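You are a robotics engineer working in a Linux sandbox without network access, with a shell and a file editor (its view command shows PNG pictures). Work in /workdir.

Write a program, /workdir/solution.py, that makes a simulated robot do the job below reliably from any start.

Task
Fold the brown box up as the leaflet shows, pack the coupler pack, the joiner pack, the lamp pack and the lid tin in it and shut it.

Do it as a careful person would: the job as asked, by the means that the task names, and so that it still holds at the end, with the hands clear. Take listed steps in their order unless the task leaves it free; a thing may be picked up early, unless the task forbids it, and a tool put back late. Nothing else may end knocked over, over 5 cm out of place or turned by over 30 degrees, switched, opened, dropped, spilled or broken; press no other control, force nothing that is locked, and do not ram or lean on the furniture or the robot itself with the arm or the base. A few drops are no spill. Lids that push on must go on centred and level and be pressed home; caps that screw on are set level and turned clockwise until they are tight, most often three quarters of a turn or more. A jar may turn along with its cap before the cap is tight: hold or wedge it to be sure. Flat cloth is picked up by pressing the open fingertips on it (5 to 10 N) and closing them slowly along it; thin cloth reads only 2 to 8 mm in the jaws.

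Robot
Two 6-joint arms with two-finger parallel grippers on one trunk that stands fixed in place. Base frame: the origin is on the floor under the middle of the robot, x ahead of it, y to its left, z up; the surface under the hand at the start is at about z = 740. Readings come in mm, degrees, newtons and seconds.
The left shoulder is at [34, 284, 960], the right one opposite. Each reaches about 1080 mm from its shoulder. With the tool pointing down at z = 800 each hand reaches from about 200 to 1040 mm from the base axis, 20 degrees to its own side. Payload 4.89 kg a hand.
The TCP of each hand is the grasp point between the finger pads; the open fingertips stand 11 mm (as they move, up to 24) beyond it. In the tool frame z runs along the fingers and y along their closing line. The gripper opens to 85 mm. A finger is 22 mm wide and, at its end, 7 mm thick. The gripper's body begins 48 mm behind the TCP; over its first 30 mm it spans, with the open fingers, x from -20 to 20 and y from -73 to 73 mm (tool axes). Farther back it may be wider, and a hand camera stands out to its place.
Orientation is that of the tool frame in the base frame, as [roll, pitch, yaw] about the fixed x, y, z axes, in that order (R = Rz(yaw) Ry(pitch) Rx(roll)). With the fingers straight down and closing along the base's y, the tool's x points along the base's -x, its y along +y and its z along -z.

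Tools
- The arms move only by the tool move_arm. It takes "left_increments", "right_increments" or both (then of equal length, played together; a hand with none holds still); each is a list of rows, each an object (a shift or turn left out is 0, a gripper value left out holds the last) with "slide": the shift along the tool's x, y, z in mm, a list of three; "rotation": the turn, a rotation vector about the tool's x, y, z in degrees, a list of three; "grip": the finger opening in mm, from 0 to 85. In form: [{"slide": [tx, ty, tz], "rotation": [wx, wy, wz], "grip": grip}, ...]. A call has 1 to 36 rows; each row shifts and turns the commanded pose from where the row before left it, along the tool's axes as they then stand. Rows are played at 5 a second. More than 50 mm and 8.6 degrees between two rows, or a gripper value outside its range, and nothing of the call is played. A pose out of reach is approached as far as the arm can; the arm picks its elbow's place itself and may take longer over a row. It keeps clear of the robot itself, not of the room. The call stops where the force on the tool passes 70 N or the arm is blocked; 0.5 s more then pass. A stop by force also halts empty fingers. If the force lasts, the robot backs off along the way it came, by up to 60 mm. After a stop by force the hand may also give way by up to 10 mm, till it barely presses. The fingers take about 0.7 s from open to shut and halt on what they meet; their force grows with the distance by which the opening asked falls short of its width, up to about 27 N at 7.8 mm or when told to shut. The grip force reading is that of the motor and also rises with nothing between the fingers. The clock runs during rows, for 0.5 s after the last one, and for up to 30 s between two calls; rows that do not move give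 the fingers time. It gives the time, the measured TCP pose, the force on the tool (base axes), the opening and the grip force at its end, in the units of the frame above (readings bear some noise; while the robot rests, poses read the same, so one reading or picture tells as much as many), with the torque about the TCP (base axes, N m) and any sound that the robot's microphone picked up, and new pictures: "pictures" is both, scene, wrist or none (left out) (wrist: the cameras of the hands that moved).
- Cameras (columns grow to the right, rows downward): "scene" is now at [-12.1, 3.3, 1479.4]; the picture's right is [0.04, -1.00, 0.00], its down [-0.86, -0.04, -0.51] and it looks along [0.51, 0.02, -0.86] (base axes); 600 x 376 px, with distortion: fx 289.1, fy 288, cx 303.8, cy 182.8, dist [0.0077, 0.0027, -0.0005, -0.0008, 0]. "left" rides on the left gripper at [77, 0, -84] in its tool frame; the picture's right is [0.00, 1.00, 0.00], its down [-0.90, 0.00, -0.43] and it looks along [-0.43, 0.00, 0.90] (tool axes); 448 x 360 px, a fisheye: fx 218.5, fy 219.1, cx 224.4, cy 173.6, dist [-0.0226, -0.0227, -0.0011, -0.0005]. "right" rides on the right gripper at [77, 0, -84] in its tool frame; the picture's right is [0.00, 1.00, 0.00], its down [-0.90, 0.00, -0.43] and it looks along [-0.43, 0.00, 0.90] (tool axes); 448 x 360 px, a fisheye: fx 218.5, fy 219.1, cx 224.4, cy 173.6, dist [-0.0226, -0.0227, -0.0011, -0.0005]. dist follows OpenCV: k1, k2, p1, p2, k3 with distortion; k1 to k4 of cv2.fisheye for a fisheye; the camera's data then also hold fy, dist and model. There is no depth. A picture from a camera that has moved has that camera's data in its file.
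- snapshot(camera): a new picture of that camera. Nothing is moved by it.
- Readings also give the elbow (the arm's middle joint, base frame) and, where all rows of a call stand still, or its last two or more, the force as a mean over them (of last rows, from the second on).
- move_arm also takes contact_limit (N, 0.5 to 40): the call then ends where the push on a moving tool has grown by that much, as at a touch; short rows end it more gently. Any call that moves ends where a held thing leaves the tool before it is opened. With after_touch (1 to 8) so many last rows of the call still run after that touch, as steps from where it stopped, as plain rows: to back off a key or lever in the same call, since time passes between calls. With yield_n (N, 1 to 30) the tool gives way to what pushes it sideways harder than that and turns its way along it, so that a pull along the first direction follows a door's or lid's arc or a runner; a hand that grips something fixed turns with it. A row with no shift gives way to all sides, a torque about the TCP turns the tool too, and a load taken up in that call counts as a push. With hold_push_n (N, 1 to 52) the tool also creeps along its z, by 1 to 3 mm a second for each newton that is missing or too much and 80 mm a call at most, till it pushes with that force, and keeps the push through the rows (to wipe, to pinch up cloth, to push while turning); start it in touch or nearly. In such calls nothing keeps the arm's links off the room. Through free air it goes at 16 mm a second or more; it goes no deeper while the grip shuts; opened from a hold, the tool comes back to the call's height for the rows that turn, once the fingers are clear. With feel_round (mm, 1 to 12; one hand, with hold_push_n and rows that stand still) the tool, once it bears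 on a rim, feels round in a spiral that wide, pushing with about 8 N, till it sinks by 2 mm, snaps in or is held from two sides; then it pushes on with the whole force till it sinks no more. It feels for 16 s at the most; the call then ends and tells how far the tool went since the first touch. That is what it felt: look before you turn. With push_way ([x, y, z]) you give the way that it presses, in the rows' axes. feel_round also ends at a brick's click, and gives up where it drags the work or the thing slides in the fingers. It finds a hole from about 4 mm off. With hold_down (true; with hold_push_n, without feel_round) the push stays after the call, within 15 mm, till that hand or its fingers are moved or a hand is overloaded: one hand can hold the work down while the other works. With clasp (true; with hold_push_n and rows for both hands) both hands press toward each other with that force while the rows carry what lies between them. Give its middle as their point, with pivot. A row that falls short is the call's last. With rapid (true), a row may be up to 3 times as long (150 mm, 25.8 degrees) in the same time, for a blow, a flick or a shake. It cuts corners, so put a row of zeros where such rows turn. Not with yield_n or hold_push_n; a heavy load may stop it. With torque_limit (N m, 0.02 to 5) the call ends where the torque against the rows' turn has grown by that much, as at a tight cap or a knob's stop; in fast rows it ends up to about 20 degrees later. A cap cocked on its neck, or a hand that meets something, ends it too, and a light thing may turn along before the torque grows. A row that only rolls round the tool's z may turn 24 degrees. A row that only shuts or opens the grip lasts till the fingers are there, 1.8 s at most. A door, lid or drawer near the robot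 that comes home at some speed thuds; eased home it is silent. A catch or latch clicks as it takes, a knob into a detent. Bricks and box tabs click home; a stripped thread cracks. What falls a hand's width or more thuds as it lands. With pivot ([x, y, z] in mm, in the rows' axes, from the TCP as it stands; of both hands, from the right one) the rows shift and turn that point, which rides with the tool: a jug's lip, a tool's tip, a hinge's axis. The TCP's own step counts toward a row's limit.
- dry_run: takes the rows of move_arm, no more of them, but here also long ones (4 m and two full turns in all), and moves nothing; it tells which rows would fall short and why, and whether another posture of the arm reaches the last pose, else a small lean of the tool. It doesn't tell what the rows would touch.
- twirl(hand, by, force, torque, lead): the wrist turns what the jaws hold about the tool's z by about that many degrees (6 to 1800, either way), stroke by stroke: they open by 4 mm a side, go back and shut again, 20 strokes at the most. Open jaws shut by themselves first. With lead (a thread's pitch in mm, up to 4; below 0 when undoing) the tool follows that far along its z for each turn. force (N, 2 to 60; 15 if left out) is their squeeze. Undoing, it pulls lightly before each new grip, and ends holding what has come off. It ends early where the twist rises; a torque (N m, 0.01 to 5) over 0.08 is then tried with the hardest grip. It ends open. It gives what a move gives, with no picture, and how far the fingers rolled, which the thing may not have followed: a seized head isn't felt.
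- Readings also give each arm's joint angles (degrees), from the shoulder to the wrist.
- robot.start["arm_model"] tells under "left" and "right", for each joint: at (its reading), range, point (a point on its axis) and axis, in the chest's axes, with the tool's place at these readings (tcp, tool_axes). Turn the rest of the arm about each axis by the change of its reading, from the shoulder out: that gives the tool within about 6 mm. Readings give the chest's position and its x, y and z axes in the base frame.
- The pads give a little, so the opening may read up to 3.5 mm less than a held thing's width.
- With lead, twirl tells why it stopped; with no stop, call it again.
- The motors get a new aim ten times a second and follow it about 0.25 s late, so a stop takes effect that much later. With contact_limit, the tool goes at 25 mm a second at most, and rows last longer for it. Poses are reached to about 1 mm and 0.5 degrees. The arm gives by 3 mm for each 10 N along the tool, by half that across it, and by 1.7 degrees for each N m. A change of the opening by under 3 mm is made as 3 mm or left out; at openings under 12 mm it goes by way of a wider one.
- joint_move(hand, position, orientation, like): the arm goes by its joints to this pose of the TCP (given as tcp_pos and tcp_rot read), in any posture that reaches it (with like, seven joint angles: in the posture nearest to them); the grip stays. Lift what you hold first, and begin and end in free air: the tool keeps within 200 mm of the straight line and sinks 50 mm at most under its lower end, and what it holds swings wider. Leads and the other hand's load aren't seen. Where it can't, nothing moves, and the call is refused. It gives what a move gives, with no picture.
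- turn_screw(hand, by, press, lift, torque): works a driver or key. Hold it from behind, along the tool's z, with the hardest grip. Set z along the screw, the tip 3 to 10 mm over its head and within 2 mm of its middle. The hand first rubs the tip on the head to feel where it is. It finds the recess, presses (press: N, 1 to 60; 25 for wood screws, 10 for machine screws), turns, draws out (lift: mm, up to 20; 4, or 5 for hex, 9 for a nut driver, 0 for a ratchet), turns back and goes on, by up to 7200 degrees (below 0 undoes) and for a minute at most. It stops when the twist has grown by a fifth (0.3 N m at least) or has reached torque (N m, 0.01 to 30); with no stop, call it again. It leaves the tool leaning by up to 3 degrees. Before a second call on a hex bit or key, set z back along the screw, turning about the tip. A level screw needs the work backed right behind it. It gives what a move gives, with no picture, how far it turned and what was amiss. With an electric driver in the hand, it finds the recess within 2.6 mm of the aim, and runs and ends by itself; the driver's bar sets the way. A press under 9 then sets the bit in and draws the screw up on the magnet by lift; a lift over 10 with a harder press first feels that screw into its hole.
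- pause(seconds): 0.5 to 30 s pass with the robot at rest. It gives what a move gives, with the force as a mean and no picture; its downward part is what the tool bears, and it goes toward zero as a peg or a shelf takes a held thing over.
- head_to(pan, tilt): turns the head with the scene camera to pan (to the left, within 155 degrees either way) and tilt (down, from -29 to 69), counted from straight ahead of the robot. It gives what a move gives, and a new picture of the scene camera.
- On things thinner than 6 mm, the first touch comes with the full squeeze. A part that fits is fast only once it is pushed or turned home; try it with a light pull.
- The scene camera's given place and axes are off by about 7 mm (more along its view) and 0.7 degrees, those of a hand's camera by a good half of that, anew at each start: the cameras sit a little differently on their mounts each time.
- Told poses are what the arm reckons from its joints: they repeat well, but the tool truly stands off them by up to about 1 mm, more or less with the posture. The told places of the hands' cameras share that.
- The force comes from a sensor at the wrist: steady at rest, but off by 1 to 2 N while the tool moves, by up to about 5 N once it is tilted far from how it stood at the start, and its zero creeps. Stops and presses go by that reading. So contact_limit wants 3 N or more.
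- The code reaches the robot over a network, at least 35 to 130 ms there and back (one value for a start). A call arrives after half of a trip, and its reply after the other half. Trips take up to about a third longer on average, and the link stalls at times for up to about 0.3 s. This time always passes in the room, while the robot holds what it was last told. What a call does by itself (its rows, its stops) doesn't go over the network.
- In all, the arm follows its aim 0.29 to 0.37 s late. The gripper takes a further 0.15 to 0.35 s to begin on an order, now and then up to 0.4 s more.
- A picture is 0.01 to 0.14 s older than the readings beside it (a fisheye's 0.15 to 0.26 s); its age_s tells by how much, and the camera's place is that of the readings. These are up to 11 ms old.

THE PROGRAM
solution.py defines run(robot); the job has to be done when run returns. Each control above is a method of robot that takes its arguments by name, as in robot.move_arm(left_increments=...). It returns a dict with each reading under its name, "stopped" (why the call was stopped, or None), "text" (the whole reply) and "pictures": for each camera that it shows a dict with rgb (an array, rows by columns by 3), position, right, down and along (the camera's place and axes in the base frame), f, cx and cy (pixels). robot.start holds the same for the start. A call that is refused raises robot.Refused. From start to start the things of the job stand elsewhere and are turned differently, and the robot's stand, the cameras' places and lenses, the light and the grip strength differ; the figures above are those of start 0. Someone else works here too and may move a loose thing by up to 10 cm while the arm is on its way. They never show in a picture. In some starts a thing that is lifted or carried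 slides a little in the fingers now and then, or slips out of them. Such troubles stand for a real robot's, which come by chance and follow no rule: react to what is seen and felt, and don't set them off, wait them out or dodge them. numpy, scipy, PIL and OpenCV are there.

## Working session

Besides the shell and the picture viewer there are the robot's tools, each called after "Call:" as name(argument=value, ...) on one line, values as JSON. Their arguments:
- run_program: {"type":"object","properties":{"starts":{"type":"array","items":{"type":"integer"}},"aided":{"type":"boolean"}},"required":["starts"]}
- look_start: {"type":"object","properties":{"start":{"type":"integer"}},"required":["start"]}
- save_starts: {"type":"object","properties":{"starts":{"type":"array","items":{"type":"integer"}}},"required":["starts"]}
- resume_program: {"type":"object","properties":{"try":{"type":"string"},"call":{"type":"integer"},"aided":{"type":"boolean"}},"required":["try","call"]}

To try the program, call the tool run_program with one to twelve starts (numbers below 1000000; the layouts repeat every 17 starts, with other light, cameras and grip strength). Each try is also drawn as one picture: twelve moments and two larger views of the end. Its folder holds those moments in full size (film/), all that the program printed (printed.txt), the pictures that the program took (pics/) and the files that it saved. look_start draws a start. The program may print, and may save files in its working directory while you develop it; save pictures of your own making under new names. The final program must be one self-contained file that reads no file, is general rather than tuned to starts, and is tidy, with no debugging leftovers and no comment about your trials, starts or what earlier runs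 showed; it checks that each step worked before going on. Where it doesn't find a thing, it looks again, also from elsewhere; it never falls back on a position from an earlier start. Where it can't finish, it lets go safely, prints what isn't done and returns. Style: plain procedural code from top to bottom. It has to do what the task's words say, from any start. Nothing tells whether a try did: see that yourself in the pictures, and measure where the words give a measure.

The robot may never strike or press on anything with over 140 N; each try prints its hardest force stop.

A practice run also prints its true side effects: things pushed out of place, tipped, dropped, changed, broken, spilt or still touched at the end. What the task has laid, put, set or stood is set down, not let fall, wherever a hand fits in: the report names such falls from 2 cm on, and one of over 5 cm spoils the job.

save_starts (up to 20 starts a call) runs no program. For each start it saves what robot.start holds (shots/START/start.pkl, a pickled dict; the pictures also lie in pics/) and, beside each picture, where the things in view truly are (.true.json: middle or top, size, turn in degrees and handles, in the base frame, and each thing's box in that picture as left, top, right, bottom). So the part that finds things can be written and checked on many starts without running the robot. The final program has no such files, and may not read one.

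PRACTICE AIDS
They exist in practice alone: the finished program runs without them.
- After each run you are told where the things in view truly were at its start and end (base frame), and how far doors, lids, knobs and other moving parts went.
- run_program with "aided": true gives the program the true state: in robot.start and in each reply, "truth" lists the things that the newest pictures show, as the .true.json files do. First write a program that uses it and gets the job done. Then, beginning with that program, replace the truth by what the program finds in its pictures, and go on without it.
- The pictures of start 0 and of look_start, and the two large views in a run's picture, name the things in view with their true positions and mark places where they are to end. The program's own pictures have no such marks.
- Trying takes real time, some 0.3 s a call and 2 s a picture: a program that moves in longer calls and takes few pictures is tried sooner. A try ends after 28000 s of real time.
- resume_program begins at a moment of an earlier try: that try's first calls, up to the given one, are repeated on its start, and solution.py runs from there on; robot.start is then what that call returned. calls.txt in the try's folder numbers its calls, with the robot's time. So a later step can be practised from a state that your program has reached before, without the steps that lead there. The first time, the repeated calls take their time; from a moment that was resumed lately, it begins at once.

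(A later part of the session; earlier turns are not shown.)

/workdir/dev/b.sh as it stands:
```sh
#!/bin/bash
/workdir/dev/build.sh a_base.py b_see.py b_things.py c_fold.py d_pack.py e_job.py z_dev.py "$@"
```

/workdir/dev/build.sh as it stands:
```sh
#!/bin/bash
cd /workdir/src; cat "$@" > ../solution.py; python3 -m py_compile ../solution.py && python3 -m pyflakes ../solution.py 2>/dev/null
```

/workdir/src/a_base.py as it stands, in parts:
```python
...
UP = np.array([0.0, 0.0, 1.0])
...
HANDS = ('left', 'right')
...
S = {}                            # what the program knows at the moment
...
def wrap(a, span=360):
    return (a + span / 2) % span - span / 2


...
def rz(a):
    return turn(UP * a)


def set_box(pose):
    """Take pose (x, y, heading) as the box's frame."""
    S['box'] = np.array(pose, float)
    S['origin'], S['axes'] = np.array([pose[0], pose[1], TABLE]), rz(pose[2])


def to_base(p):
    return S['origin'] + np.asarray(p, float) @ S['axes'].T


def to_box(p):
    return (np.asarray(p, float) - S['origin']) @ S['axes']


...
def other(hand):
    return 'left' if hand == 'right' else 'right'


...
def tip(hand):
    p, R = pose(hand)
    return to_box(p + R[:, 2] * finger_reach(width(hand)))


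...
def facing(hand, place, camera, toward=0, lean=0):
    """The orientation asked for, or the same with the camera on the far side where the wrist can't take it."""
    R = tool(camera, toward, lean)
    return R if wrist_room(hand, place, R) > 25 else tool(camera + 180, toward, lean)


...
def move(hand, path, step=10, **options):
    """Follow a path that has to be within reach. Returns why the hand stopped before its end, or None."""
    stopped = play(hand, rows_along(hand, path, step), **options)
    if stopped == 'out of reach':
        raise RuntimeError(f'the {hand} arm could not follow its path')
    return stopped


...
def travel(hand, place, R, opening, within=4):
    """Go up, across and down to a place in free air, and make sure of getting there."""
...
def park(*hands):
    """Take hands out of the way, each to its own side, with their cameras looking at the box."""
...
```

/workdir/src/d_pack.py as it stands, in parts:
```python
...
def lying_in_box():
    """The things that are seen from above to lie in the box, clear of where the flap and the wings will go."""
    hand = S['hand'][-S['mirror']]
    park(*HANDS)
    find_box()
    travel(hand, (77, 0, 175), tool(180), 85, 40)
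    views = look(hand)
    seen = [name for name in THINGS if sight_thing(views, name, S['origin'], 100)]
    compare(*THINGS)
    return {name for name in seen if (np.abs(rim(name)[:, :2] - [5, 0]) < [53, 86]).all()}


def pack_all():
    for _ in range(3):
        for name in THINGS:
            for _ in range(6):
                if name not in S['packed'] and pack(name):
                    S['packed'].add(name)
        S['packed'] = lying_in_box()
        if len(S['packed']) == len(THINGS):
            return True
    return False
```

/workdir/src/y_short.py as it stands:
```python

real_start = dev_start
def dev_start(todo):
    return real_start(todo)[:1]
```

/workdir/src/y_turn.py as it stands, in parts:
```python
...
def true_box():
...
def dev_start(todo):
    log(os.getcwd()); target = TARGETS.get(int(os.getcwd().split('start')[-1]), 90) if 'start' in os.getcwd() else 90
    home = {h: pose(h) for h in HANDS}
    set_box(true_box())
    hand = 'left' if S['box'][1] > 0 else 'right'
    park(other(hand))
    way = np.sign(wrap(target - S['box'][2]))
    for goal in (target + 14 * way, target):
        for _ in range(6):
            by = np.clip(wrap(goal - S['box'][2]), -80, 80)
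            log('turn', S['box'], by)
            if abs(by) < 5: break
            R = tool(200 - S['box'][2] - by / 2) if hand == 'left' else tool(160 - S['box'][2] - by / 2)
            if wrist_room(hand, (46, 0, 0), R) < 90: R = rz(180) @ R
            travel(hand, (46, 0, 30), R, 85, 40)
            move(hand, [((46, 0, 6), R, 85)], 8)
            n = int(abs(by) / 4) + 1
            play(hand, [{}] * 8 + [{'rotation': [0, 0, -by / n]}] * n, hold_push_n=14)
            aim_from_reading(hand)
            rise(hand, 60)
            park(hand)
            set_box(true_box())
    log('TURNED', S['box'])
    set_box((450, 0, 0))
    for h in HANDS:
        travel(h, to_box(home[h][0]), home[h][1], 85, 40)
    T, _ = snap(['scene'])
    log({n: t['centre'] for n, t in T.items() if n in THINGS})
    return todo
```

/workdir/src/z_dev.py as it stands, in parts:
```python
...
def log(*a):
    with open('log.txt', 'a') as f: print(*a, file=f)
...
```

Call:
run_program(starts=[213], aided=true)

```text
start 213: the program ran to its end; ended at 279 s after 151 calls; force stops 0; side effects: none; picture: runs/068_start213/film.png
truly, at the start (base frame, mm): brown box middle [493.0, 78.0, 741.0], turned -58.0 degrees; coupler pack middle [516.0, 302.0, 749.0], turned 99.0 degrees; brown box inside top [495.0, 79.0, 743.0], turned -58.0 degrees; joiner pack middle [447.0, 383.0, 749.0], turned -31.0 degrees; lamp pack middle [595.0, -121.0, 749.0], turned 53.0 degrees; lid tin middle [376.0, -123.0, 749.0], turned 47.0 degrees; brown box right front ear middle [482.0, -64.0, 741.0], turned to -0.0 degrees (shut 90.0, open 0.0); brown box right side middle [554.0, -19.0, 741.0], turned to 0.0 degrees (shut 90.0, open 0.0); folded red t-shirt middle [440.0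, -337.0, 771.0], turned 1.0 degrees; brown box right back ear middle [622.0, 24.0, 741.0], turned to 0.0 degrees (shut 90.0, open 0.0); folded red t-shirt middle [447.0, -328.0, 750.0], turned -1.0 degrees; brown box left lid wing middle [575.0, 251.0, 741.0], turned to 0.0 degrees (shut 90.0, open 0.0); brown box right lid wing middle [684.0, 75.0, 741.0], turned to 0.0 degrees (shut 90.0, open 0.0); brown box front wall middle [424.0, 34.0, 741.0], turned to -0.0 degrees (shut 90.0, open 0.0); brown box left back ear middle [502.0, 217.0, 741.0], turned to 0.0 degrees (shut 90.0, open 0.0); brown box wall top middle [402.0, 21.0, 741.0], turned to -0.0 degrees (shut 90.0, open 0.0)
truly, at the end (base frame, mm): brown box middle [490.0, 70.0, 741.0], turned -53.0 degrees; coupler pack middle [516.0, 302.0, 749.0], turned 99.0 degrees; brown box inside top [492.0, 71.0, 743.0], turned -53.0 degrees; joiner pack middle [447.0, 383.0, 749.0], turned -31.0 degrees; lamp pack middle [595.0, -121.0, 749.0], turned 53.0 degrees; lid tin middle [376.0, -123.0, 749.0], turned 47.0 degrees; brown box back wall middle [555.0, 119.0, 741.0], turned to 0.0 degrees (shut 90.0, open 0.0); brown box left lid wing middle [556.0, 249.0, 742.0], turned to 0.0 degrees (shut 90.0, open 0.0); brown box left back ear middle [486.0, 210.0, 742.0], turned to 0.1 degrees (shut 90.0, open 0.0); brown box right side middle [559.0, -21.0, 742.0], turned to 0.1 degrees (shut 90.0, open 0.0); brown box front wall middle [425.0, 20.0, 742.0], turned to 0.1 degrees (shut 90.0, open 0.0); brown box right back ear middle [624.0, 28.0, 742.0], turned to 0.1 degrees (shut 90.0, open 0.0); brown box left side middle [421.0, 161.0, 742.0], turned to 0.1 degrees (shut 90.0, open 0.0); brown box lid middle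 [616.0, 165.0, 742.0], turned to 0.0 degrees (shut 90.0, open 0.0); brown box wall top middle [404.0, 5.0, 742.0], turned to -0.0 degrees (shut 90.0, open 0.0); brown box right front ear middle [492.0, -72.0, 742.0], turned to -0.0 degrees (shut 90.0, open 0.0)
truly, parts that move: brown box right front ear turns from 90 (shut) to 0 (open) degrees: -0 at the start, -0 to -0 on the way, -0 at the end; brown box right side turns from 90 (shut) to 0 (open) degrees: 0 at the start, 0 to 0.1 on the way, 0.1 at the end; brown box right back ear turns from 90 (shut) to 0 (open) degrees: 0 at the start, 0 to 0.1 on the way, 0.1 at the end; brown box left lid wing turns from 90 (shut) to 0 (open) degrees: 0 at the start, 0 to 0 on the way, 0 at the end; brown box right lid wing turns from 90 (shut) to 0 (open) degrees: 0 at the start, 0 to 0 on the way, 0 at the end; brown box front wall turns from 90 (shut) to 0 (open) degrees: -0 at the start, -0 to 0.1 on the way, 0.1 at the end; brown box left back ear turns from 90 (shut) to 0 (open) degrees: 0 at the start, 0 to 0.1 on the way, 0.1 at the end; brown box wall top turns from 90 (shut) to 0 (open) degrees: -0 at the start, -0 to -0 on the way, -0 at the end
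The box is folded, packed and shut.
```

```bash
cd /workdir && cut -c1-160 runs/068_start213/log.txt | head -30
```

```text
/workdir/runs/068_start213
turn [493.  78.  32.] 72.0
turn [493.  77.  32.] 72.0
[34] !! | l [45.3 -0.4 41.8] F[-0.5 -0.3 -0.7] w85 STOP stopped in row 3 (left hand): the held thing left the tool; the commanded pose is now the measured one
turn [493.  77.  33.] 71.0
[53] !! | l [45.9  0.2 36.4] F[ 0.  -0.4 -0.7] w85 STOP stopped in row 3 (left hand): the held thing left the tool; the commanded pose is now the measured one
turn [493.  77.  33.] 71.0
[73] !! | l [46.5 -0.5 41.9] F[-0.  -0.2 -0.7] w85 STOP stopped in row 3 (left hand): the held thing left the tool; the commanded pose is now the measured one
turn [493.  76.  33.] 71.0
[92] !! | l [46.   0.4 42.7] F[-0.2 -0.3 -0.8] w85 STOP stopped in row 3 (left hand): the held thing left the tool; the commanded pose is now the measured one
turn [493.  76.  34.] 70.0
[111] !! | l [45.3 -0.3 42.5] F[-0.3 -0.2 -0.5] w85 STOP stopped in row 3 (left hand): the held thing left the tool; the commanded pose is now the measured one
turn [492.  75.  34.] 56.0
[129] !! | l [46.3 -0.4 43.1] F[-0.6 -0.3 -0.8] w85 STOP stopped in row 3 (left hand): the held thing left the tool; the commanded pose is now the measured one
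turn [492.  74.  34.] 56.0
[147] !! | l [45.8 -0.6 42.9] F[-0.1  0.4 -0.8] w85 STOP stopped in row 3 (left hand): the held thing left the tool; the commanded pose is now the measured one
turn [492.  73.  35.] 55.0
[166] !! | l [45.9 -0.1 42.3] F[-0.1  0.3 -1.2] w85 STOP stopped in row 3 (left hand): the held thing left the tool; the commanded pose is now the measured one
turn [491.  73.  35.] 55.0
[184] !! | l [45.5  0.2 43.2] F[ 0.3  0.1 -0.6] w85 STOP stopped in row 3 (left hand): the held thing left the tool; the commanded pose is now the measured one
turn [491.  72.  36.] 54.0
[202] !! | l [46.1 -0.2 43.4] F[ 0.2 -0.3 -0.7] w85 STOP stopped in row 3 (left hand): the held thing left the tool; the commanded pose is now the measured one
turn [490.  71.  37.] 53.0
[220] !! | l [46.1 -0.5 43.5] F[-0.4  0.2 -0.7] w85 STOP stopped in row 3 (left hand): the held thing left the tool; the commanded pose is now the measured one
TURNED [490.  70.  37.]
{'coupler pack': [516.0, 302.0, 749.0], 'joiner pack': [447.0, 383.0, 749.0], 'lamp pack': [595.0, -121.0, 749.0], 'lid tin': [376.0, -123.0, 749.0]}
[233] === find the box and the things 
survey 0.79 [489.1  69.3  37.4] [-2.3  0.9 -3.5  0.2  0.2  0.1] [ 0.4 -2.1  7.6 -0.1  0.4  0.1]
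    coupler pack d7 [163.4 169.5] 64 err [0.8 0.8] 2 z9
    lid tin d7 [-205.5  -84.7] -37 err [ 1.1 -0.4] -0 z9
```

```bash
cd /workdir && python3 - <<'EOF'
s=open('src/y_turn.py').read()
a=s.index("    hand = 'left' if S['box'][1] > 0"); b=s.index("    log('TURNED'")
s=s[:a]+'''    park(*HANDS)
    middle = to_base([46, 0, 0]); middle[0] = max(middle[0], 480)
    for _ in range(22):
        by = wrap(target - S['box'][2])
        log('turn', S['box'], by)
        if abs(by) < 6: break
        w = np.sign(by)
        want = to_box(middle) - [46, 0, 0]
        at, n = (np.array([180, -124 * w, 0]), np.array([0, w, 0])) if want[1] * w > 0 else (np.array([-135, 88 * w, 0]), np.array([0, -w, 0]))
        hand = 'left' if to_base(at)[1] > -20 else 'right'
        park(other(hand))
        R = facing(hand, at, 180 - S['box'][2])
        p = at - 24 * n
        travel(hand, p + UP * 40, R, 0, 40)
        move(hand, [(p + UP * 4, R, 0)], 6, contact_limit=5)
        if tip(hand)[2] > 8:
            n2 = tip(hand); move(hand, [(n2 + UP * 30, R, 0)]); middle = to_base([46, 0, 0] - want - 20 * n); continue
        move(hand, [(p - UP * 0.3, R, 0)], 3)
        d = min(abs(by), 24) * 4.4
        pivot = np.array([46 - 95 * np.sign(at[0]), 0, 0])
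        q = at - 12 * n - pivot
        path = [(pivot + q @ rz(w * a).T - UP * 0.3, R, 0) for a in np.linspace(0, min(abs(by), 24), 6)]
        move(hand, path, 12)
        e = path[-1][0] - 10 * n
        move(hand, [(e, R, 0), (e + UP * 60, R, 0)], 25)
        park(hand)
        set_box(true_box())
'''+s[b:]
open('src/y_turn.py','w').write(s)
EOF
dev/b.sh y_turn.py y_short.py
```

```text
(no output)
```

Call:
run_program(starts=[215], aided=true)

```text
start 215: the program ran to its end; ended at 271 s after 173 calls; force stops 6, the hardest at 70 N; side effects: none; picture: runs/069_start215/film.png
truly, at the start (base frame, mm): brown box middle [487.0, 105.0, 741.0], turned -85.0 degrees; coupler pack middle [344.0, 282.0, 749.0], turned -179.0 degrees; brown box inside top [489.0, 105.0, 743.0], turned -85.0 degrees; joiner pack middle [515.0, 348.0, 749.0], turned -18.0 degrees; lamp pack middle [560.0, -124.0, 749.0], turned 54.0 degrees; lid tin middle [336.0, -112.0, 749.0], turned -114.0 degrees; brown box right back ear middle [579.0, -1.0, 741.0], turned to 0.0 degrees (shut 90.0, open 0.0); brown box right lid wing middle [657.0, 17.0, 741.0], turned to 0.0 degrees (shut 90.0, open 0.0); brown box right side middle [498.0, -9.0, 741.0], turned to 0.0 degrees (shut 90.0, open 0.0); brown box right front ear middle [414.0, -17.0, 741.0], turned to -0.0 degrees (shut 90.0, open 0.0); box leaflet middle [880.0, 75.0, 873.0], turned -81.0 degrees; brown box lid middle [645.0, 120.0, 741.0], turned to -0.0 degrees (shut 90.0, open 0.0); brown box back wall middle [569.0, 112.0, 741.0], turned to -0.0 degrees (shut 90.0, open 0.0); brown box lid flap middle [717.0, 126.0, 741.0], turned to 0.0 degrees (shut 90.0, open 0.0); brown box left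 lid wing middle [638.0, 223.0, 741.0], turned to 0.0 degrees (shut 90.0, open 0.0); brown box left back ear middle [558.0, 226.0, 741.0], turned to 0.0 degrees (shut 90.0, open 0.0)
truly, at the end (base frame, mm): brown box middle [586.0, 118.0, 742.0], turned 97.0 degrees; coupler pack middle [345.0, 299.0, 749.0], turned -158.0 degrees; brown box inside top [584.0, 118.0, 743.0], turned 97.0 degrees; joiner pack middle [520.0, 359.0, 749.0], turned -14.0 degrees; lamp pack middle [549.0, -136.0, 749.0], turned 76.0 degrees; lid tin middle [336.0, -112.0, 749.0], turned -114.0 degrees; brown box back wall middle [505.0, 109.0, 742.0], turned to 0.0 degrees (shut 90.0, open 0.0); brown box left back ear middle [519.0, -4.0, 742.0], turned to 0.1 degrees (shut 90.0, open 0.0); brown box left side middle [600.0, 5.0, 742.0], turned to 0.1 degrees (shut 90.0, open 0.0); brown box lid middle [429.0, 100.0, 742.0], turned to 0.0 degrees (shut 90.0, open 0.0); brown box front wall middle [667.0, 128.0, 742.0], turned to 0.0 degrees (shut 90.0, open 0.0); brown box right side middle [573.0, 232.0, 742.0], turned to 0.3 degrees (shut 90.0, open 0.0); brown box right back ear middle [492.0, 222.0, 742.0], turned to 0.0 degrees (shut 90.0, open 0.0); brown box left lid wing middle [438.0, -3.0, 742.0], turned to -0.0 degrees (shut 90.0, open 0.0); brown box wall top middle [693.0, 131.0, 742.0], turned to -0.1 degrees (shut 90.0, open 0.0); brown box left front ear middle [683.0, 15.0, 742.0], turned to 0.0 degrees (shut 90.0, open 0.0)
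truly, parts that move: brown box right back ear turns from 90 (shut) to 0 (open) degrees: 0 at the start, 0 to 0 on the way, 0 at the end; brown box right lid wing turns from 90 (shut) to 0 (open) degrees: 0 at the start, 0 to 0.3 on the way, 0.3 at the end; brown box right side turns from 90 (shut) to 0 (open) degrees: 0 at the start, 0 to 0.3 on the way, 0.3 at the end; brown box right front ear turns from 90 (shut) to 0 (open) degrees: -0 at the start, -0 to 0.1 on the way, 0.1 at the end; brown box lid turns from 90 (shut) to 0 (open) degrees: -0 at the start, -0 to -0 on the way, 0 at the end; brown box back wall turns from 90 (shut) to 0 (open) degrees: -0 at the start, -0 to -0 on the way, 0 at the end; brown box lid flap turns from 90 (shut) to 0 (open) degrees: 0 at the start, 0 to 0 on the way, 0 at the end; brown box left lid wing turns from 90 (shut) to 0 (open) degrees: 0 at the start, 0 to 0.1 on the way, -0 at the end
The box is folded, packed and shut.
```

```bash
cd /workdir && cut -c1-130 runs/069_start215/log.txt | head -36
```

```text
/workdir/runs/069_start215
turn [487. 105.   5.] -180.0
turn [499. 166. -15.] -160.0
turn [484. 132. -34.] -141.0
turn [526. 168. -53.] -122.0
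turn [492. 150. -72.] -103.0
[84] !! | l [-135.  -108.8    0.1] F[ 0.7  0.8 -0.5] w0 STOP stopped in row 3 (left hand): the force on the tool passed its limit 
[84] !! | l [-137.3  -95.1    0. ] F[-0.3 -0.2  1.1] w0 STOP stopped in row 3 (left hand): the force on the tool passed its limit 
turn [495. 151. -73.] -102.0
[98] !! | l [-143.8  -72.6    0.1] F[0.3 0.4 0.1] w0 STOP stopped in row 8 (left hand): the force on the tool passed its limit at 
[100] !! | l [-147.   -40.     0.2] F[0.4 0.4 1.7] w0 STOP stopped in row 4 (left hand): the force on the tool passed its limit at
turn [528. 153. -83.] -92.0
turn [493. 155. 257.] -72.0
[132] !! | l [-135.3 -109.     0. ] F[-0.1  0.6  0.3] w0 STOP stopped in row 2 (left hand): the force on the tool passed its limit
[133] !! | l [-147.9  -17.     3. ] F[-0.2 -0.9  4. ] w0 STOP stopped in row 6 (left hand): the force on the tool passed its limit
turn [515. 146. 251.] -66.0
turn [577. 124. 239.] -54.0
turn [551. 150. 222.] -37.0
turn [587. 101. 205.] -20.0
turn [585. 133. 192.] -7.0
turn [586. 118. 187.] -2.0
TURNED [586. 118. 187.]
{'coupler pack': [345.0, 299.0, 749.0], 'joiner pack': [520.0, 359.0, 749.0], 'lamp pack': [549.0, -136.0, 749.0], 'lid tin': [336
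[229] === find the box and the things 
survey 0.75 [ 587.   118.1 -173.2] [ 0.5  1.7  2.5 -0.1 -0.2 -0.1] [-5.6 -1.5 -3.9  0.2 -0.3 -0.1]
    coupler pack d7 [ 220.5 -208.3] 16 err [ 1.5 -0.1] 0 z9
    lid tin d7 [275.4 198.9] -7 err [-1.  0.] -0 z9
    joiner pack d7 [  36.9 -241.5] -7 err [-1.2  5.6] 14 z9
    lamp pack d7 [ 65.9 250.1] 70 err [-1.8  2.2] 1 z9
     end  [-1.   0.  -0.2]
```

```bash
cd /workdir && sed -i 's/move(hand, \[(p - UP \* 0.3, R, 0)\], 3)/move(hand, [(p + UP * 0.9, R, 0)], 3)/; s/rz(w \* a).T - UP \* 0.3/rz(w * a).T + UP * 0.9/' src/y_turn.py && dev/b.sh y_turn.py; grep -n "0\.9" src/y_turn.py | cut -c1-120; ls -la old/final_066.py
```

```text
35:        move(hand, [(p + UP * 0.9, R, 0)], 3)
39:        path = [(pivot + q @ rz(w * a).T + UP * 0.9, R, 0) for a in np.linspace(0, min(abs(by), 24), 6)]
-rw-r--r-- 1 agent agent 61210 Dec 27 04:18 old/final_066.py
```

Call:
run_program(starts=[204,205,207,208,212,213,214,215,216,217,222,230], aided=true)

```text
start 204: the program ran to its end; ended at 1046 s after 604 calls; force stops 0; side effects: none; picture: runs/070_start204/film.png
truly, at the start (base frame, mm): brown box middle [433.0, -70.0, 741.0], turned -86.0 degrees; coupler pack middle [382.0, 185.0, 749.0], turned -80.0 degrees; brown box inside top [435.0, -70.0, 743.0], turned -86.0 degrees; joiner pack middle [504.0, 131.0, 749.0], turned 135.0 degrees; lamp pack middle [571.0, -254.0, 749.0], turned -46.0 degrees; lid tin middle [400.0, -284.0, 749.0], turned 128.0 degrees; brown box left back ear middle [506.0, 49.0, 741.0], turned to 0.0 degrees (shut 90.0, open 0.0); brown box left lid wing middle [587.0, 44.0, 741.0], turned to 0.0 degrees (shut 90.0, open 0.0); brown box left side middle [426.0, 44.0, 741.0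], turned to 0.0 degrees (shut 90.0, open 0.0); brown box right back ear middle [522.0, -178.0, 741.0], turned to 0.0 degrees (shut 90.0, open 0.0); brown box right lid wing middle [601.0, -162.0, 741.0], turned to 0.0 degrees (shut 90.0, open 0.0); brown box right side middle [441.0, -184.0, 741.0], turned to 0.0 degrees (shut 90.0, open 0.0); brown box left front ear middle [341.0, 38.0, 741.0], turned to -0.0 degrees (shut 90.0, open 0.0); brown box back wall middle [515.0, -64.0, 741.0], turned to -0.0 degrees (shut 90.0, open 0.0); brown box lid middle [591.0, -59.0, 741.0], turned to -0.0 degrees (shut 90.0, open 0.0); folded red t-shirt middle [390.0, -487.0, 771.0], turned 1.0 degrees
truly, at the end (base frame, mm): folded red t-shirt middle [390.0, -487.0, 771.0], turned 1.0 degrees; folded red t-shirt middle [397.0, -477.0, 750.0], turned -1.0 degrees; brown box wall top middle [472.0, -147.0, 787.0], turned to 85.1 degrees (shut 90.0, open 0.0); brown box front wall middle [471.0, -150.0, 764.0], turned to 89.4 degrees (shut 90.0, open 0.0); brown box inner wall middle [473.0, -143.0, 765.0], turned to 93.9 degrees (shut 90.0, open 0.0); brown box lid flap middle [474.0, -139.0, 767.0], turned to 86.2 degrees (shut 90.0, open 0.0); brown box back wall middle [508.0, -37.0, 764.0], turned to 87.2 degrees (shut 90.0, open 0.0); brown box left lid wing middle [409.0, -62.0, 769.0], turned to 93.1 degrees (shut 90.0, open 0.0); brown box left side middle [402.0, -65.0, 764.0], turned to 89.6 degrees (shut 90.0, open 0.0); brown box lid middle [492.0, -87.0, 786.0], turned to 93.4 degrees (shut 90.0, open 0.0); brown box right side middle [576.0, -122.0, 764.0], turned to 89.6 degrees (shut 90.0, open 0.0); red t-shirt middle [784.0, -600.0, 743.0], its own corners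 (two of the hem, then the upper outer ends) [[524.0, -417.0, 742.0], [525.0, -782.0, 745.0], [911.0, -874.0, 745.0], [911.0, -325.0, 743.0]], the middle of its top edge [1008.0, -600.0, 742.0], 100% lying open; box leaflet middle [837.0, -37.0, 873.0], turned -77.0 degrees
truly, parts that move: brown box left back ear turns from 90 (shut) to 0 (open) degrees: 0 at the start, -0.2 to 154.1 on the way, 89.4 at the end; brown box left lid wing turns from 90 (shut) to 0 (open) degrees: 0 at the start, 0 to 163 on the way, 93.1 at the end; brown box left side turns from 90 (shut) to 0 (open) degrees: 0 at the start, 0 to 133.9 on the way, 89.6 at the end; brown box right back ear turns from 90 (shut) to 0 (open) degrees: 0 at the start, -4.1 to 153.3 on the way, 89.4 at the end; brown box right lid wing turns from 90 (shut) to 0 (open) degrees: 0 at the start, -0.1 to 166.7 on the way, 95.3 at the end; brown box right side turns from 90 (shut) to 0 (open) degrees: 0 at the start, 0 to 136.4 on the way, 89.6 at the end; brown box left front ear turns from 90 (shut) to 0 (open) degrees: -0 at the start, -0 to 153.1 on the way, 89.6 at the end; brown box back wall turns from 90 (shut) to 0 (open) degrees: -0 at the start, -0.5 to 90.6 on the way, 87.2 at the end
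The box is folded, packed and shut.

start 205: the program ran to its end; ended at 1130 s after 666 calls; force stops 1, the hardest at 70 N; side effects: none; picture: runs/070_start205/film.png
truly, at the start (base frame, mm): brown box middle [463.0, -20.0, 741.0], turned 118.0 degrees; coupler pack middle [286.0, 218.0, 749.0], turned 138.0 degrees; brown box inside top [462.0, -20.0, 743.0], turned 118.0 degrees; joiner pack middle [288.0, 105.0, 749.0], turned -80.0 degrees; lamp pack middle [556.0, -216.0, 749.0], turned -88.0 degrees; lid tin middle [251.0, -219.0, 749.0], turned -34.0 degrees; box leaflet middle [784.0, 63.0, 873.0], turned -92.0 degrees; red t-shirt middle [734.0, -550.0, 743.0], its own corners (two of the hem, then the upper outer ends) [[474.0, -368.0, 742.0], [474.0, -732.0, 745.0], [861.0, -824.0, 745.0], [861.0, -276.0, 743.0]], the middle of its top edge [958.0, -550.0, 742.0], 100% lying open; brown box inner wall middle [580.0, 44.0, 741.0], turned to 0.0 degrees (shut 90.0, open 0.0); brown box wall top middle [558.0, 32.0, 741.0], turned to -0.0 degrees (shut 90.0, open 0.0); brown box right front ear middle [483.0, 121.0, 741.0], turned to -0.0 degrees (shut 90.0, open 0.0); brown box front wall middle [535.0, 19.0, 741.0], turned to -0.0 degrees (shut 90.0, open 0.0); folded red t-shirt middle [340.0, -437.0, 771.0], turned 1.0 degrees; brown box left side middle [518.0, -120.0, 741.0], turned to 0.0 degrees (shut 90.0, open 0.0); folded red t-shirt middle [347.0, -428.0, 750.0], turned -1.0 degrees; brown box right side middle [409.0, 81.0, 741.0], turned to 0.0 degrees (shut 90.0, open 0.0)
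truly, at the end (base frame, mm): folded red t-shirt middle [340.0, -437.0, 771.0], turned 1.0 degrees; brown box left side middle [484.0, -127.0, 764.0], turned to 89.6 degrees (shut 90.0, open 0.0); brown box left lid wing middle [481.0, -120.0, 770.0], turned to 95.2 degrees (shut 90.0, open 0.0); folded red t-shirt middle [347.0, -428.0, 750.0], turned -1.0 degrees; brown box right lid wing middle [515.0, 47.0, 770.0], turned to 94.8 degrees (shut 90.0, open 0.0); brown box right side middle [521.0, 52.0, 764.0], turned to 89.6 degrees (shut 90.0, open 0.0); brown box wall top middle [557.0, -49.0, 787.0], turned to 76.3 degrees (shut 90.0, open 0.0); brown box lid middle [495.0, -36.0, 786.0], turned to 92.9 degrees (shut 90.0, open 0.0); brown box back wall middle [443.0, -25.0, 764.0], turned to 87.2 degrees (shut 90.0, open 0.0); brown box lid flap middle [549.0, -47.0, 768.0], turned to 86.7 degrees (shut 90.0, open 0.0); brown box inner wall middle [553.0, -48.0, 766.0], turned to 102.5 degrees (shut 90.0, open 0.0); brown box front wall middle [560.0, -49.0, 764.0], turned to 89.5 degrees (shut 90.0, open 0.0); box leaflet middle [784.0, 63.0, 873.0], turned -92.0 degrees; red t-shirt middle [734.0, -550.0, 743.0], its own corners (two of the hem, then the upper outer ends) [[474.0, -368.0, 742.0], [474.0, -732.0, 745.0], [861.0, -824.0, 745.0], [861.0, -276.0, 743.0]], the middle of its top edge [958.0, -550.0, 742.0], 100% lying open
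truly, parts that move: brown box inner wall turns from 90 (shut) to 0 (open) degrees: 0 at the start, 0 to 145.9 on the way, 102.5 at the end; brown box wall top turns from 90 (shut) to 0 (open) degrees: -0 at the start, -0.1 to 79.4 on the way, 76.3 at the end; brown box right front ear turns from 90 (shut) to 0 (open) degrees: -0 at the start, -3.3 to 154.5 on the way, 89.6 at the end; brown box front wall turns from 90 (shut) to 0 (open) degrees: -0 at the start, -0.1 to 90.6 on the way, 89.5 at the end; brown box left side turns from 90 (shut) to 0 (open) degrees: 0 at the start, 0 to 135.5 on the way, 89.6 at the end; brown box right side turns from 90 (shut) to 0 (open) degrees: 0 at the start, 0 to 136 on the way, 89.6 at the end; brown box right back ear turns from 90 (shut) to 0 (open) degrees: 0 at the start, -3.3 to 155.9 on the way, 89.4 at the end; brown box right lid wing turns from 90 (shut) to 0 (open) degrees: 0 at the start, 0 to 165.7 on the way, 94.8 at the end
The box is folded, packed and shut.

start 207: the program ran to its end; ended at 1142 s after 638 calls; force stops 2, the hardest at 81 N; side effects: none; picture: runs/070_start207/film.png
truly, at the start (base frame, mm): brown box middle [464.0, -111.0, 741.0], turned -92.0 degrees; coupler pack middle [397.0, 133.0, 749.0], turned 31.0 degrees; brown box inside top [465.0, -111.0, 743.0], turned -92.0 degrees; joiner pack middle [591.0, 88.0, 749.0], turned -120.0 degrees; lamp pack middle [437.0, -316.0, 749.0], turned 30.0 degrees; lid tin middle [353.0, -331.0, 749.0], turned -14.0 degrees; brown box left lid wing middle [627.0, -12.0, 741.0], turned to 0.0 degrees (shut 90.0, open 0.0); brown box left back ear middle [548.0, 1.0, 741.0], turned to 0.0 degrees (shut 90.0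, open 0.0); brown box right side middle [461.0, -225.0, 741.0], turned to 0.0 degrees (shut 90.0, open 0.0); brown box right back ear middle [542.0, -227.0, 741.0], turned to 0.0 degrees (shut 90.0, open 0.0); brown box lid middle [622.0, -115.0, 741.0], turned to -0.0 degrees (shut 90.0, open 0.0); brown box left side middle [467.0, 4.0, 741.0], turned to 0.0 degrees (shut 90.0, open 0.0); brown box lid flap middle [694.0, -117.0, 741.0], turned to 0.0 degrees (shut 90.0, open 0.0); folded red t-shirt middle [440.0, -537.0, 771.0], turned 1.0 degrees; brown box back wall middle [545.0, -113.0, 741.0], turned to -0.0 degrees (shut 90.0, open 0.0); brown box right front ear middle [376.0, -222.0, 741.0], turned to -0.0 degrees (shut 90.0, open 0.0)
truly, at the end (base frame, mm): folded red t-shirt middle [440.0, -537.0, 771.0], turned 1.0 degrees; folded red t-shirt middle [447.0, -528.0, 750.0], turned -1.0 degrees; brown box wall top middle [553.0, -43.0, 787.0], turned to 76.8 degrees (shut 90.0, open 0.0); brown box front wall middle [553.0, -40.0, 764.0], turned to 89.5 degrees (shut 90.0, open 0.0); brown box back wall middle [558.0, -159.0, 764.0], turned to 87.3 degrees (shut 90.0, open 0.0); brown box inner wall middle [553.0, -47.0, 766.0], turned to 102.1 degrees (shut 90.0, open 0.0); brown box lid flap middle [554.0, -52.0, 767.0], turned to 86.2 degrees (shut 90.0, open 0.0); brown box lid middle [556.0, -106.0, 786.0], turned to 93.4 degrees (shut 90.0, open 0.0); brown box right lid wing middle [470.0, -107.0, 769.0], turned to 93.6 degrees (shut 90.0, open 0.0); brown box right side middle [464.0, -103.0, 764.0], turned to 89.6 degrees (shut 90.0, open 0.0); brown box left side middle [647.0, -96.0, 764.0], turned to 89.6 degrees (shut 90.0, open 0.0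)
truly, parts that move: brown box left lid wing turns from 90 (shut) to 0 (open) degrees: 0 at the start, 0 to 166.6 on the way, 95.3 at the end; brown box left back ear turns from 90 (shut) to 0 (open) degrees: 0 at the start, -2.2 to 154.3 on the way, 89.4 at the end; brown box right side turns from 90 (shut) to 0 (open) degrees: 0 at the start, 0 to 135.3 on the way, 89.6 at the end; brown box right back ear turns from 90 (shut) to 0 (open) degrees: 0 at the start, -1.9 to 155.7 on the way, 89.4 at the end; brown box lid turns from 90 (shut) to 0 (open) degrees: -0 at the start, -0.1 to 93.4 on the way, 93.4 at the end; brown box left side turns from 90 (shut) to 0 (open) degrees: 0 at the start, 0 to 135.5 on the way, 89.6 at the end; brown box lid flap turns from 90 (shut) to 0 (open) degrees: 0 at the start, 0 to 132.7 on the way, 86.2 at the end; brown box back wall turns from 90 (shut) to 0 (open) degrees: -0 at the start, -0.2 to 90.6 on the way, 87.3 at the end
The box is folded, packed and shut.

start 208: the program ran to its end; ended at 1169 s after 633 calls; force stops 0; side effects: none; picture: runs/070_start208/film.png
truly, at the start (base frame, mm): brown box middle [634.0, -9.0, 741.0], turned -41.0 degrees; coupler pack middle [361.0, 76.0, 749.0], turned 122.0 degrees; brown box inside top [635.0, -8.0, 743.0], turned -41.0 degrees; joiner pack middle [458.0, 99.0, 749.0], turned -108.0 degrees; lamp pack middle [857.0, -75.0, 749.0], turned -135.0 degrees; lid tin middle [729.0, -230.0, 749.0], turned -30.0 degrees; brown box left back ear middle [600.0, 127.0, 741.0], turned to 0.0 degrees (shut 90.0, open 0.0); brown box right front ear middle [666.0, -147.0, 741.0], turned to -0.0 degrees (shut 90.0, open 0.0); brown box left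 lid wing middle [660.0, 181.0, 741.0], turned to 0.0 degrees (shut 90.0, open 0.0); brown box left side middle [547.0, 65.0, 741.0], turned to 0.0 degrees (shut 90.0, open 0.0); brown box right side middle [721.0, -83.0, 741.0], turned to 0.0 degrees (shut 90.0, open 0.0); brown box inner wall middle [548.0, -110.0, 741.0], turned to -0.0 degrees (shut 90.0, open 0.0); brown box left front ear middle [493.0, 1.0, 741.0], turned to -0.0 degrees (shut 90.0, open 0.0); brown box wall top middle [564.0, -91.0, 741.0], turned to -0.0 degrees (shut 90.0, open 0.0); brown box front wall middle [581.0, -71.0, 741.0], turned to -0.0 degrees (shut 90.0, open 0.0); folded red t-shirt middle [903.0, -352.0, 771.0], turned 46.0 degrees
truly, at the end (base frame, mm): brown box left side middle [596.0, -28.0, 764.0], turned to 89.6 degrees (shut 90.0, open 0.0); brown box back wall middle [655.0, 64.0, 764.0], turned to 87.2 degrees (shut 90.0, open 0.0); brown box wall top middle [703.0, -42.0, 787.0], turned to 79.4 degrees (shut 90.0, open 0.0); brown box front wall middle [704.0, -45.0, 764.0], turned to 89.5 degrees (shut 90.0, open 0.0); brown box inner wall middle [701.0, -38.0, 766.0], turned to 99.5 degrees (shut 90.0, open 0.0); brown box lid middle [677.0, 16.0, 786.0], turned to 93.3 degrees (shut 90.0, open 0.0); brown box right side middle [764.0, 47.0, 764.0], turned to 89.6 degrees (shut 90.0, open 0.0); box leaflet middle [904.0, 309.0, 873.0], turned -61.0 degrees; folded red t-shirt middle [903.0, -352.0, 771.0], turned 46.0 degrees; folded red t-shirt middle [901.0, -340.0, 750.0], turned 44.0 degrees
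truly, parts that move: brown box left back ear turns from 90 (shut) to 0 (open) degrees: 0 at the start, -1.2 to 154.7 on the way, 89.4 at the end; brown box right front ear turns from 90 (shut) to 0 (open) degrees: -0 at the start, -2.3 to 152.2 on the way, 89.6 at the end; brown box left lid wing turns from 90 (shut) to 0 (open) degrees: 0 at the start, 0 to 163.1 on the way, 93.3 at the end; brown box left side turns from 90 (shut) to 0 (open) degrees: 0 at the start, 0 to 134.8 on the way, 89.6 at the end; brown box right side turns from 90 (shut) to 0 (open) degrees: 0 at the start, 0 to 135.5 on the way, 89.6 at the end; brown box inner wall turns from 90 (shut) to 0 (open) degrees: -0 at the start, -0 to 146.1 on the way, 99.5 at the end; brown box left front ear turns from 90 (shut) to 0 (open) degrees: -0 at the start, -1.2 to 154.7 on the way, 89.6 at the end; brown box wall top turns from 90 (shut) to 0 (open) degrees: -0 at the start, -0.1 to 82.2 on the way, 79.4 at the end
The box is folded, packed and shut.

start 212: the program ran to its end; ended at 1088 s after 627 calls; force stops 0; side effects: none; picture: runs/070_start212/film.png
truly, at the start (base frame, mm): brown box middle [454.0, -80.0, 741.0], turned -103.0 degrees; coupler pack middle [350.0, 120.0, 749.0], turned -113.0 degrees; brown box inside top [455.0, -81.0, 743.0], turned -103.0 degrees; joiner pack middle [466.0, 138.0, 749.0], turned -170.0 degrees; lamp pack middle [443.0, -296.0, 749.0], turned -169.0 degrees; lid tin middle [358.0, -246.0, 749.0], turned 76.0 degrees; brown box right lid wing middle [587.0, -217.0, 741.0], turned to 0.0 degrees (shut 90.0, open 0.0); brown box right back ear middle [507.0, -209.0, 741.0], turned to 0.0 degrees (shut 90.0, open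 0.0); brown box left side middle [480.0, 31.0, 741.0], turned to 0.0 degrees (shut 90.0, open 0.0); brown box left back ear middle [559.0, 12.0, 741.0], turned to 0.0 degrees (shut 90.0, open 0.0); brown box left front ear middle [397.0, 50.0, 741.0], turned to -0.0 degrees (shut 90.0, open 0.0); brown box left lid wing middle [634.0, -16.0, 741.0], turned to 0.0 degrees (shut 90.0, open 0.0); brown box lid flap middle [678.0, -132.0, 741.0], turned to 0.0 degrees (shut 90.0, open 0.0); brown box lid middle [608.0, -116.0, 741.0], turned to -0.0 degrees (shut 90.0, open 0.0); brown box right side middle [428.0, -191.0, 741.0], turned to 0.0 degrees (shut 90.0, open 0.0); folded red t-shirt middle [390.0, -537.0, 771.0], turned 1.0 degrees
truly, at the end (base frame, mm): brown box wall top middle [560.0, -2.0, 787.0], turned to 77.3 degrees (shut 90.0, open 0.0); brown box front wall middle [561.0, 1.0, 764.0], turned to 89.5 degrees (shut 90.0, open 0.0); brown box back wall middle [523.0, -112.0, 764.0], turned to 87.2 degrees (shut 90.0, open 0.0); brown box inner wall middle [559.0, -5.0, 766.0], turned to 101.6 degrees (shut 90.0, open 0.0); folded red t-shirt middle [390.0, -537.0, 771.0], turned 1.0 degrees; folded red t-shirt middle [397.0, -527.0, 750.0], turned -1.0 degrees; brown box right side middle [455.0, -26.0, 764.0], turned to 89.6 degrees (shut 90.0, open 0.0); brown box lid middle [540.0, -62.0, 786.0], turned to 92.9 degrees (shut 90.0, open 0.0); brown box left side middle [629.0, -84.0, 764.0], turned to 89.6 degrees (shut 90.0, open 0.0); box leaflet middle [867.0, -92.0, 873.0], turned -84.0 degrees
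truly, parts that move: brown box right lid wing turns from 90 (shut) to 0 (open) degrees: 0 at the start, 0 to 161 on the way, 91.8 at the end; brown box right back ear turns from 90 (shut) to 0 (open) degrees: 0 at the start, -1.1 to 156.5 on the way, 89.4 at the end; brown box left side turns from 90 (shut) to 0 (open) degrees: 0 at the start, 0 to 137 on the way, 89.6 at the end; brown box left back ear turns from 90 (shut) to 0 (open) degrees: 0 at the start, -5.2 to 155.2 on the way, 89.4 at the end; brown box left front ear turns from 90 (shut) to 0 (open) degrees: -0 at the start, -5.2 to 151.6 on the way, 89.6 at the end; brown box left lid wing turns from 90 (shut) to 0 (open) degrees: 0 at the start, 0 to 166.2 on the way, 94.9 at the end; brown box lid flap turns from 90 (shut) to 0 (open) degrees: 0 at the start, -0.1 to 135.8 on the way, 86.7 at the end; brown box lid turns from 90 (shut) to 0 (open) degrees: -0 at the start, -0.1 to 93 on the way, 92.9 at the end
The box is folded, packed and shut.

start 213: the program ran to its end; ended at 1039 s after 572 calls; force stops 0; side effects: none; picture: runs/070_start213/film.png
truly, at the start (base frame, mm): brown box middle [493.0, 78.0, 741.0], turned -58.0 degrees; coupler pack middle [516.0, 302.0, 749.0], turned 99.0 degrees; brown box inside top [495.0, 79.0, 743.0], turned -58.0 degrees; joiner pack middle [447.0, 383.0, 749.0], turned -31.0 degrees; lamp pack middle [595.0, -121.0, 749.0], turned 53.0 degrees; lid tin middle [376.0, -123.0, 749.0], turned 47.0 degrees; brown box right front ear middle [482.0, -64.0, 741.0], turned to -0.0 degrees (shut 90.0, open 0.0); brown box right side middle [554.0, -19.0, 741.0], turned to 0.0 degrees (shut 90.0, open 0.0); folded red t-shirt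 middle [440.0, -337.0, 771.0], turned 1.0 degrees; brown box right back ear middle [622.0, 24.0, 741.0], turned to 0.0 degrees (shut 90.0, open 0.0); folded red t-shirt middle [447.0, -328.0, 750.0], turned -1.0 degrees; brown box left lid wing middle [575.0, 251.0, 741.0], turned to 0.0 degrees (shut 90.0, open 0.0); brown box right lid wing middle [684.0, 75.0, 741.0], turned to 0.0 degrees (shut 90.0, open 0.0); brown box front wall middle [424.0, 34.0, 741.0], turned to -0.0 degrees (shut 90.0, open 0.0); brown box left back ear middle [502.0, 217.0, 741.0], turned to 0.0 degrees (shut 90.0, open 0.0); brown box wall top middle [402.0, 21.0, 741.0], turned to -0.0 degrees (shut 90.0, open 0.0)
truly, at the end (base frame, mm): folded red t-shirt middle [440.0, -337.0, 771.0], turned 1.0 degrees; folded red t-shirt middle [447.0, -328.0, 750.0], turned -1.0 degrees; brown box wall top middle [520.0, -17.0, 787.0], turned to 81.4 degrees (shut 90.0, open 0.0); brown box front wall middle [520.0, -20.0, 764.0], turned to 89.4 degrees (shut 90.0, open 0.0); brown box inner wall middle [520.0, -13.0, 765.0], turned to 97.6 degrees (shut 90.0, open 0.0); brown box back wall middle [527.0, 99.0, 764.0], turned to 87.2 degrees (shut 90.0, open 0.0); brown box lid flap middle [520.0, -9.0, 768.0], turned to 86.8 degrees (shut 90.0, open 0.0); brown box lid middle [524.0, 46.0, 786.0], turned to 92.8 degrees (shut 90.0, open 0.0); brown box left lid wing middle [438.0, 49.0, 770.0], turned to 94.2 degrees (shut 90.0, open 0.0); brown box left side middle [432.0, 45.0, 764.0], turned to 89.6 degrees (shut 90.0, open 0.0); brown box right side middle [615.0, 33.0, 764.0], turned to 89.6 degrees (shut 90.0, open 0.0); red t-shirt middle [834.0, -450.0, 743.0], its own corners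 (two of the hem, then the upper outer ends) [[574.0, -268.0, 742.0], [574.0, -632.0, 745.0], [961.0, -724.0, 745.0], [961.0, -176.0, 743.0]], the middle of its top edge [1058.0, -450.0, 742.0], 100% lying open
truly, parts that move: brown box right front ear turns from 90 (shut) to 0 (open) degrees: -0 at the start, -2.7 to 152.9 on the way, 89.6 at the end; brown box right side turns from 90 (shut) to 0 (open) degrees: 0 at the start, 0 to 135.7 on the way, 89.6 at the end; brown box right back ear turns from 90 (shut) to 0 (open) degrees: 0 at the start, -2.7 to 154.5 on the way, 89.4 at the end; brown box left lid wing turns from 90 (shut) to 0 (open) degrees: 0 at the start, 0 to 164.5 on the way, 94.2 at the end; brown box right lid wing turns from 90 (shut) to 0 (open) degrees: 0 at the start, 0 to 164.2 on the way, 94 at the end; brown box front wall turns from 90 (shut) to 0 (open) degrees: -0 at the start, -0.1 to 90.6 on the way, 89.4 at the end; brown box left back ear turns from 90 (shut) to 0 (open) degrees: 0 at the start, -1.8 to 157.4 on the way, 89.4 at the end; brown box wall top turns from 90 (shut) to 0 (open) degrees: -0 at the start, -0.1 to 83.7 on the way, 81.4 at the end
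The box is folded, packed and shut.

start 214: the program ran to its end; ended at 1067 s after 637 calls; force stops 1, the hardest at 70 N; side effects: none; picture: runs/070_start214/film.png
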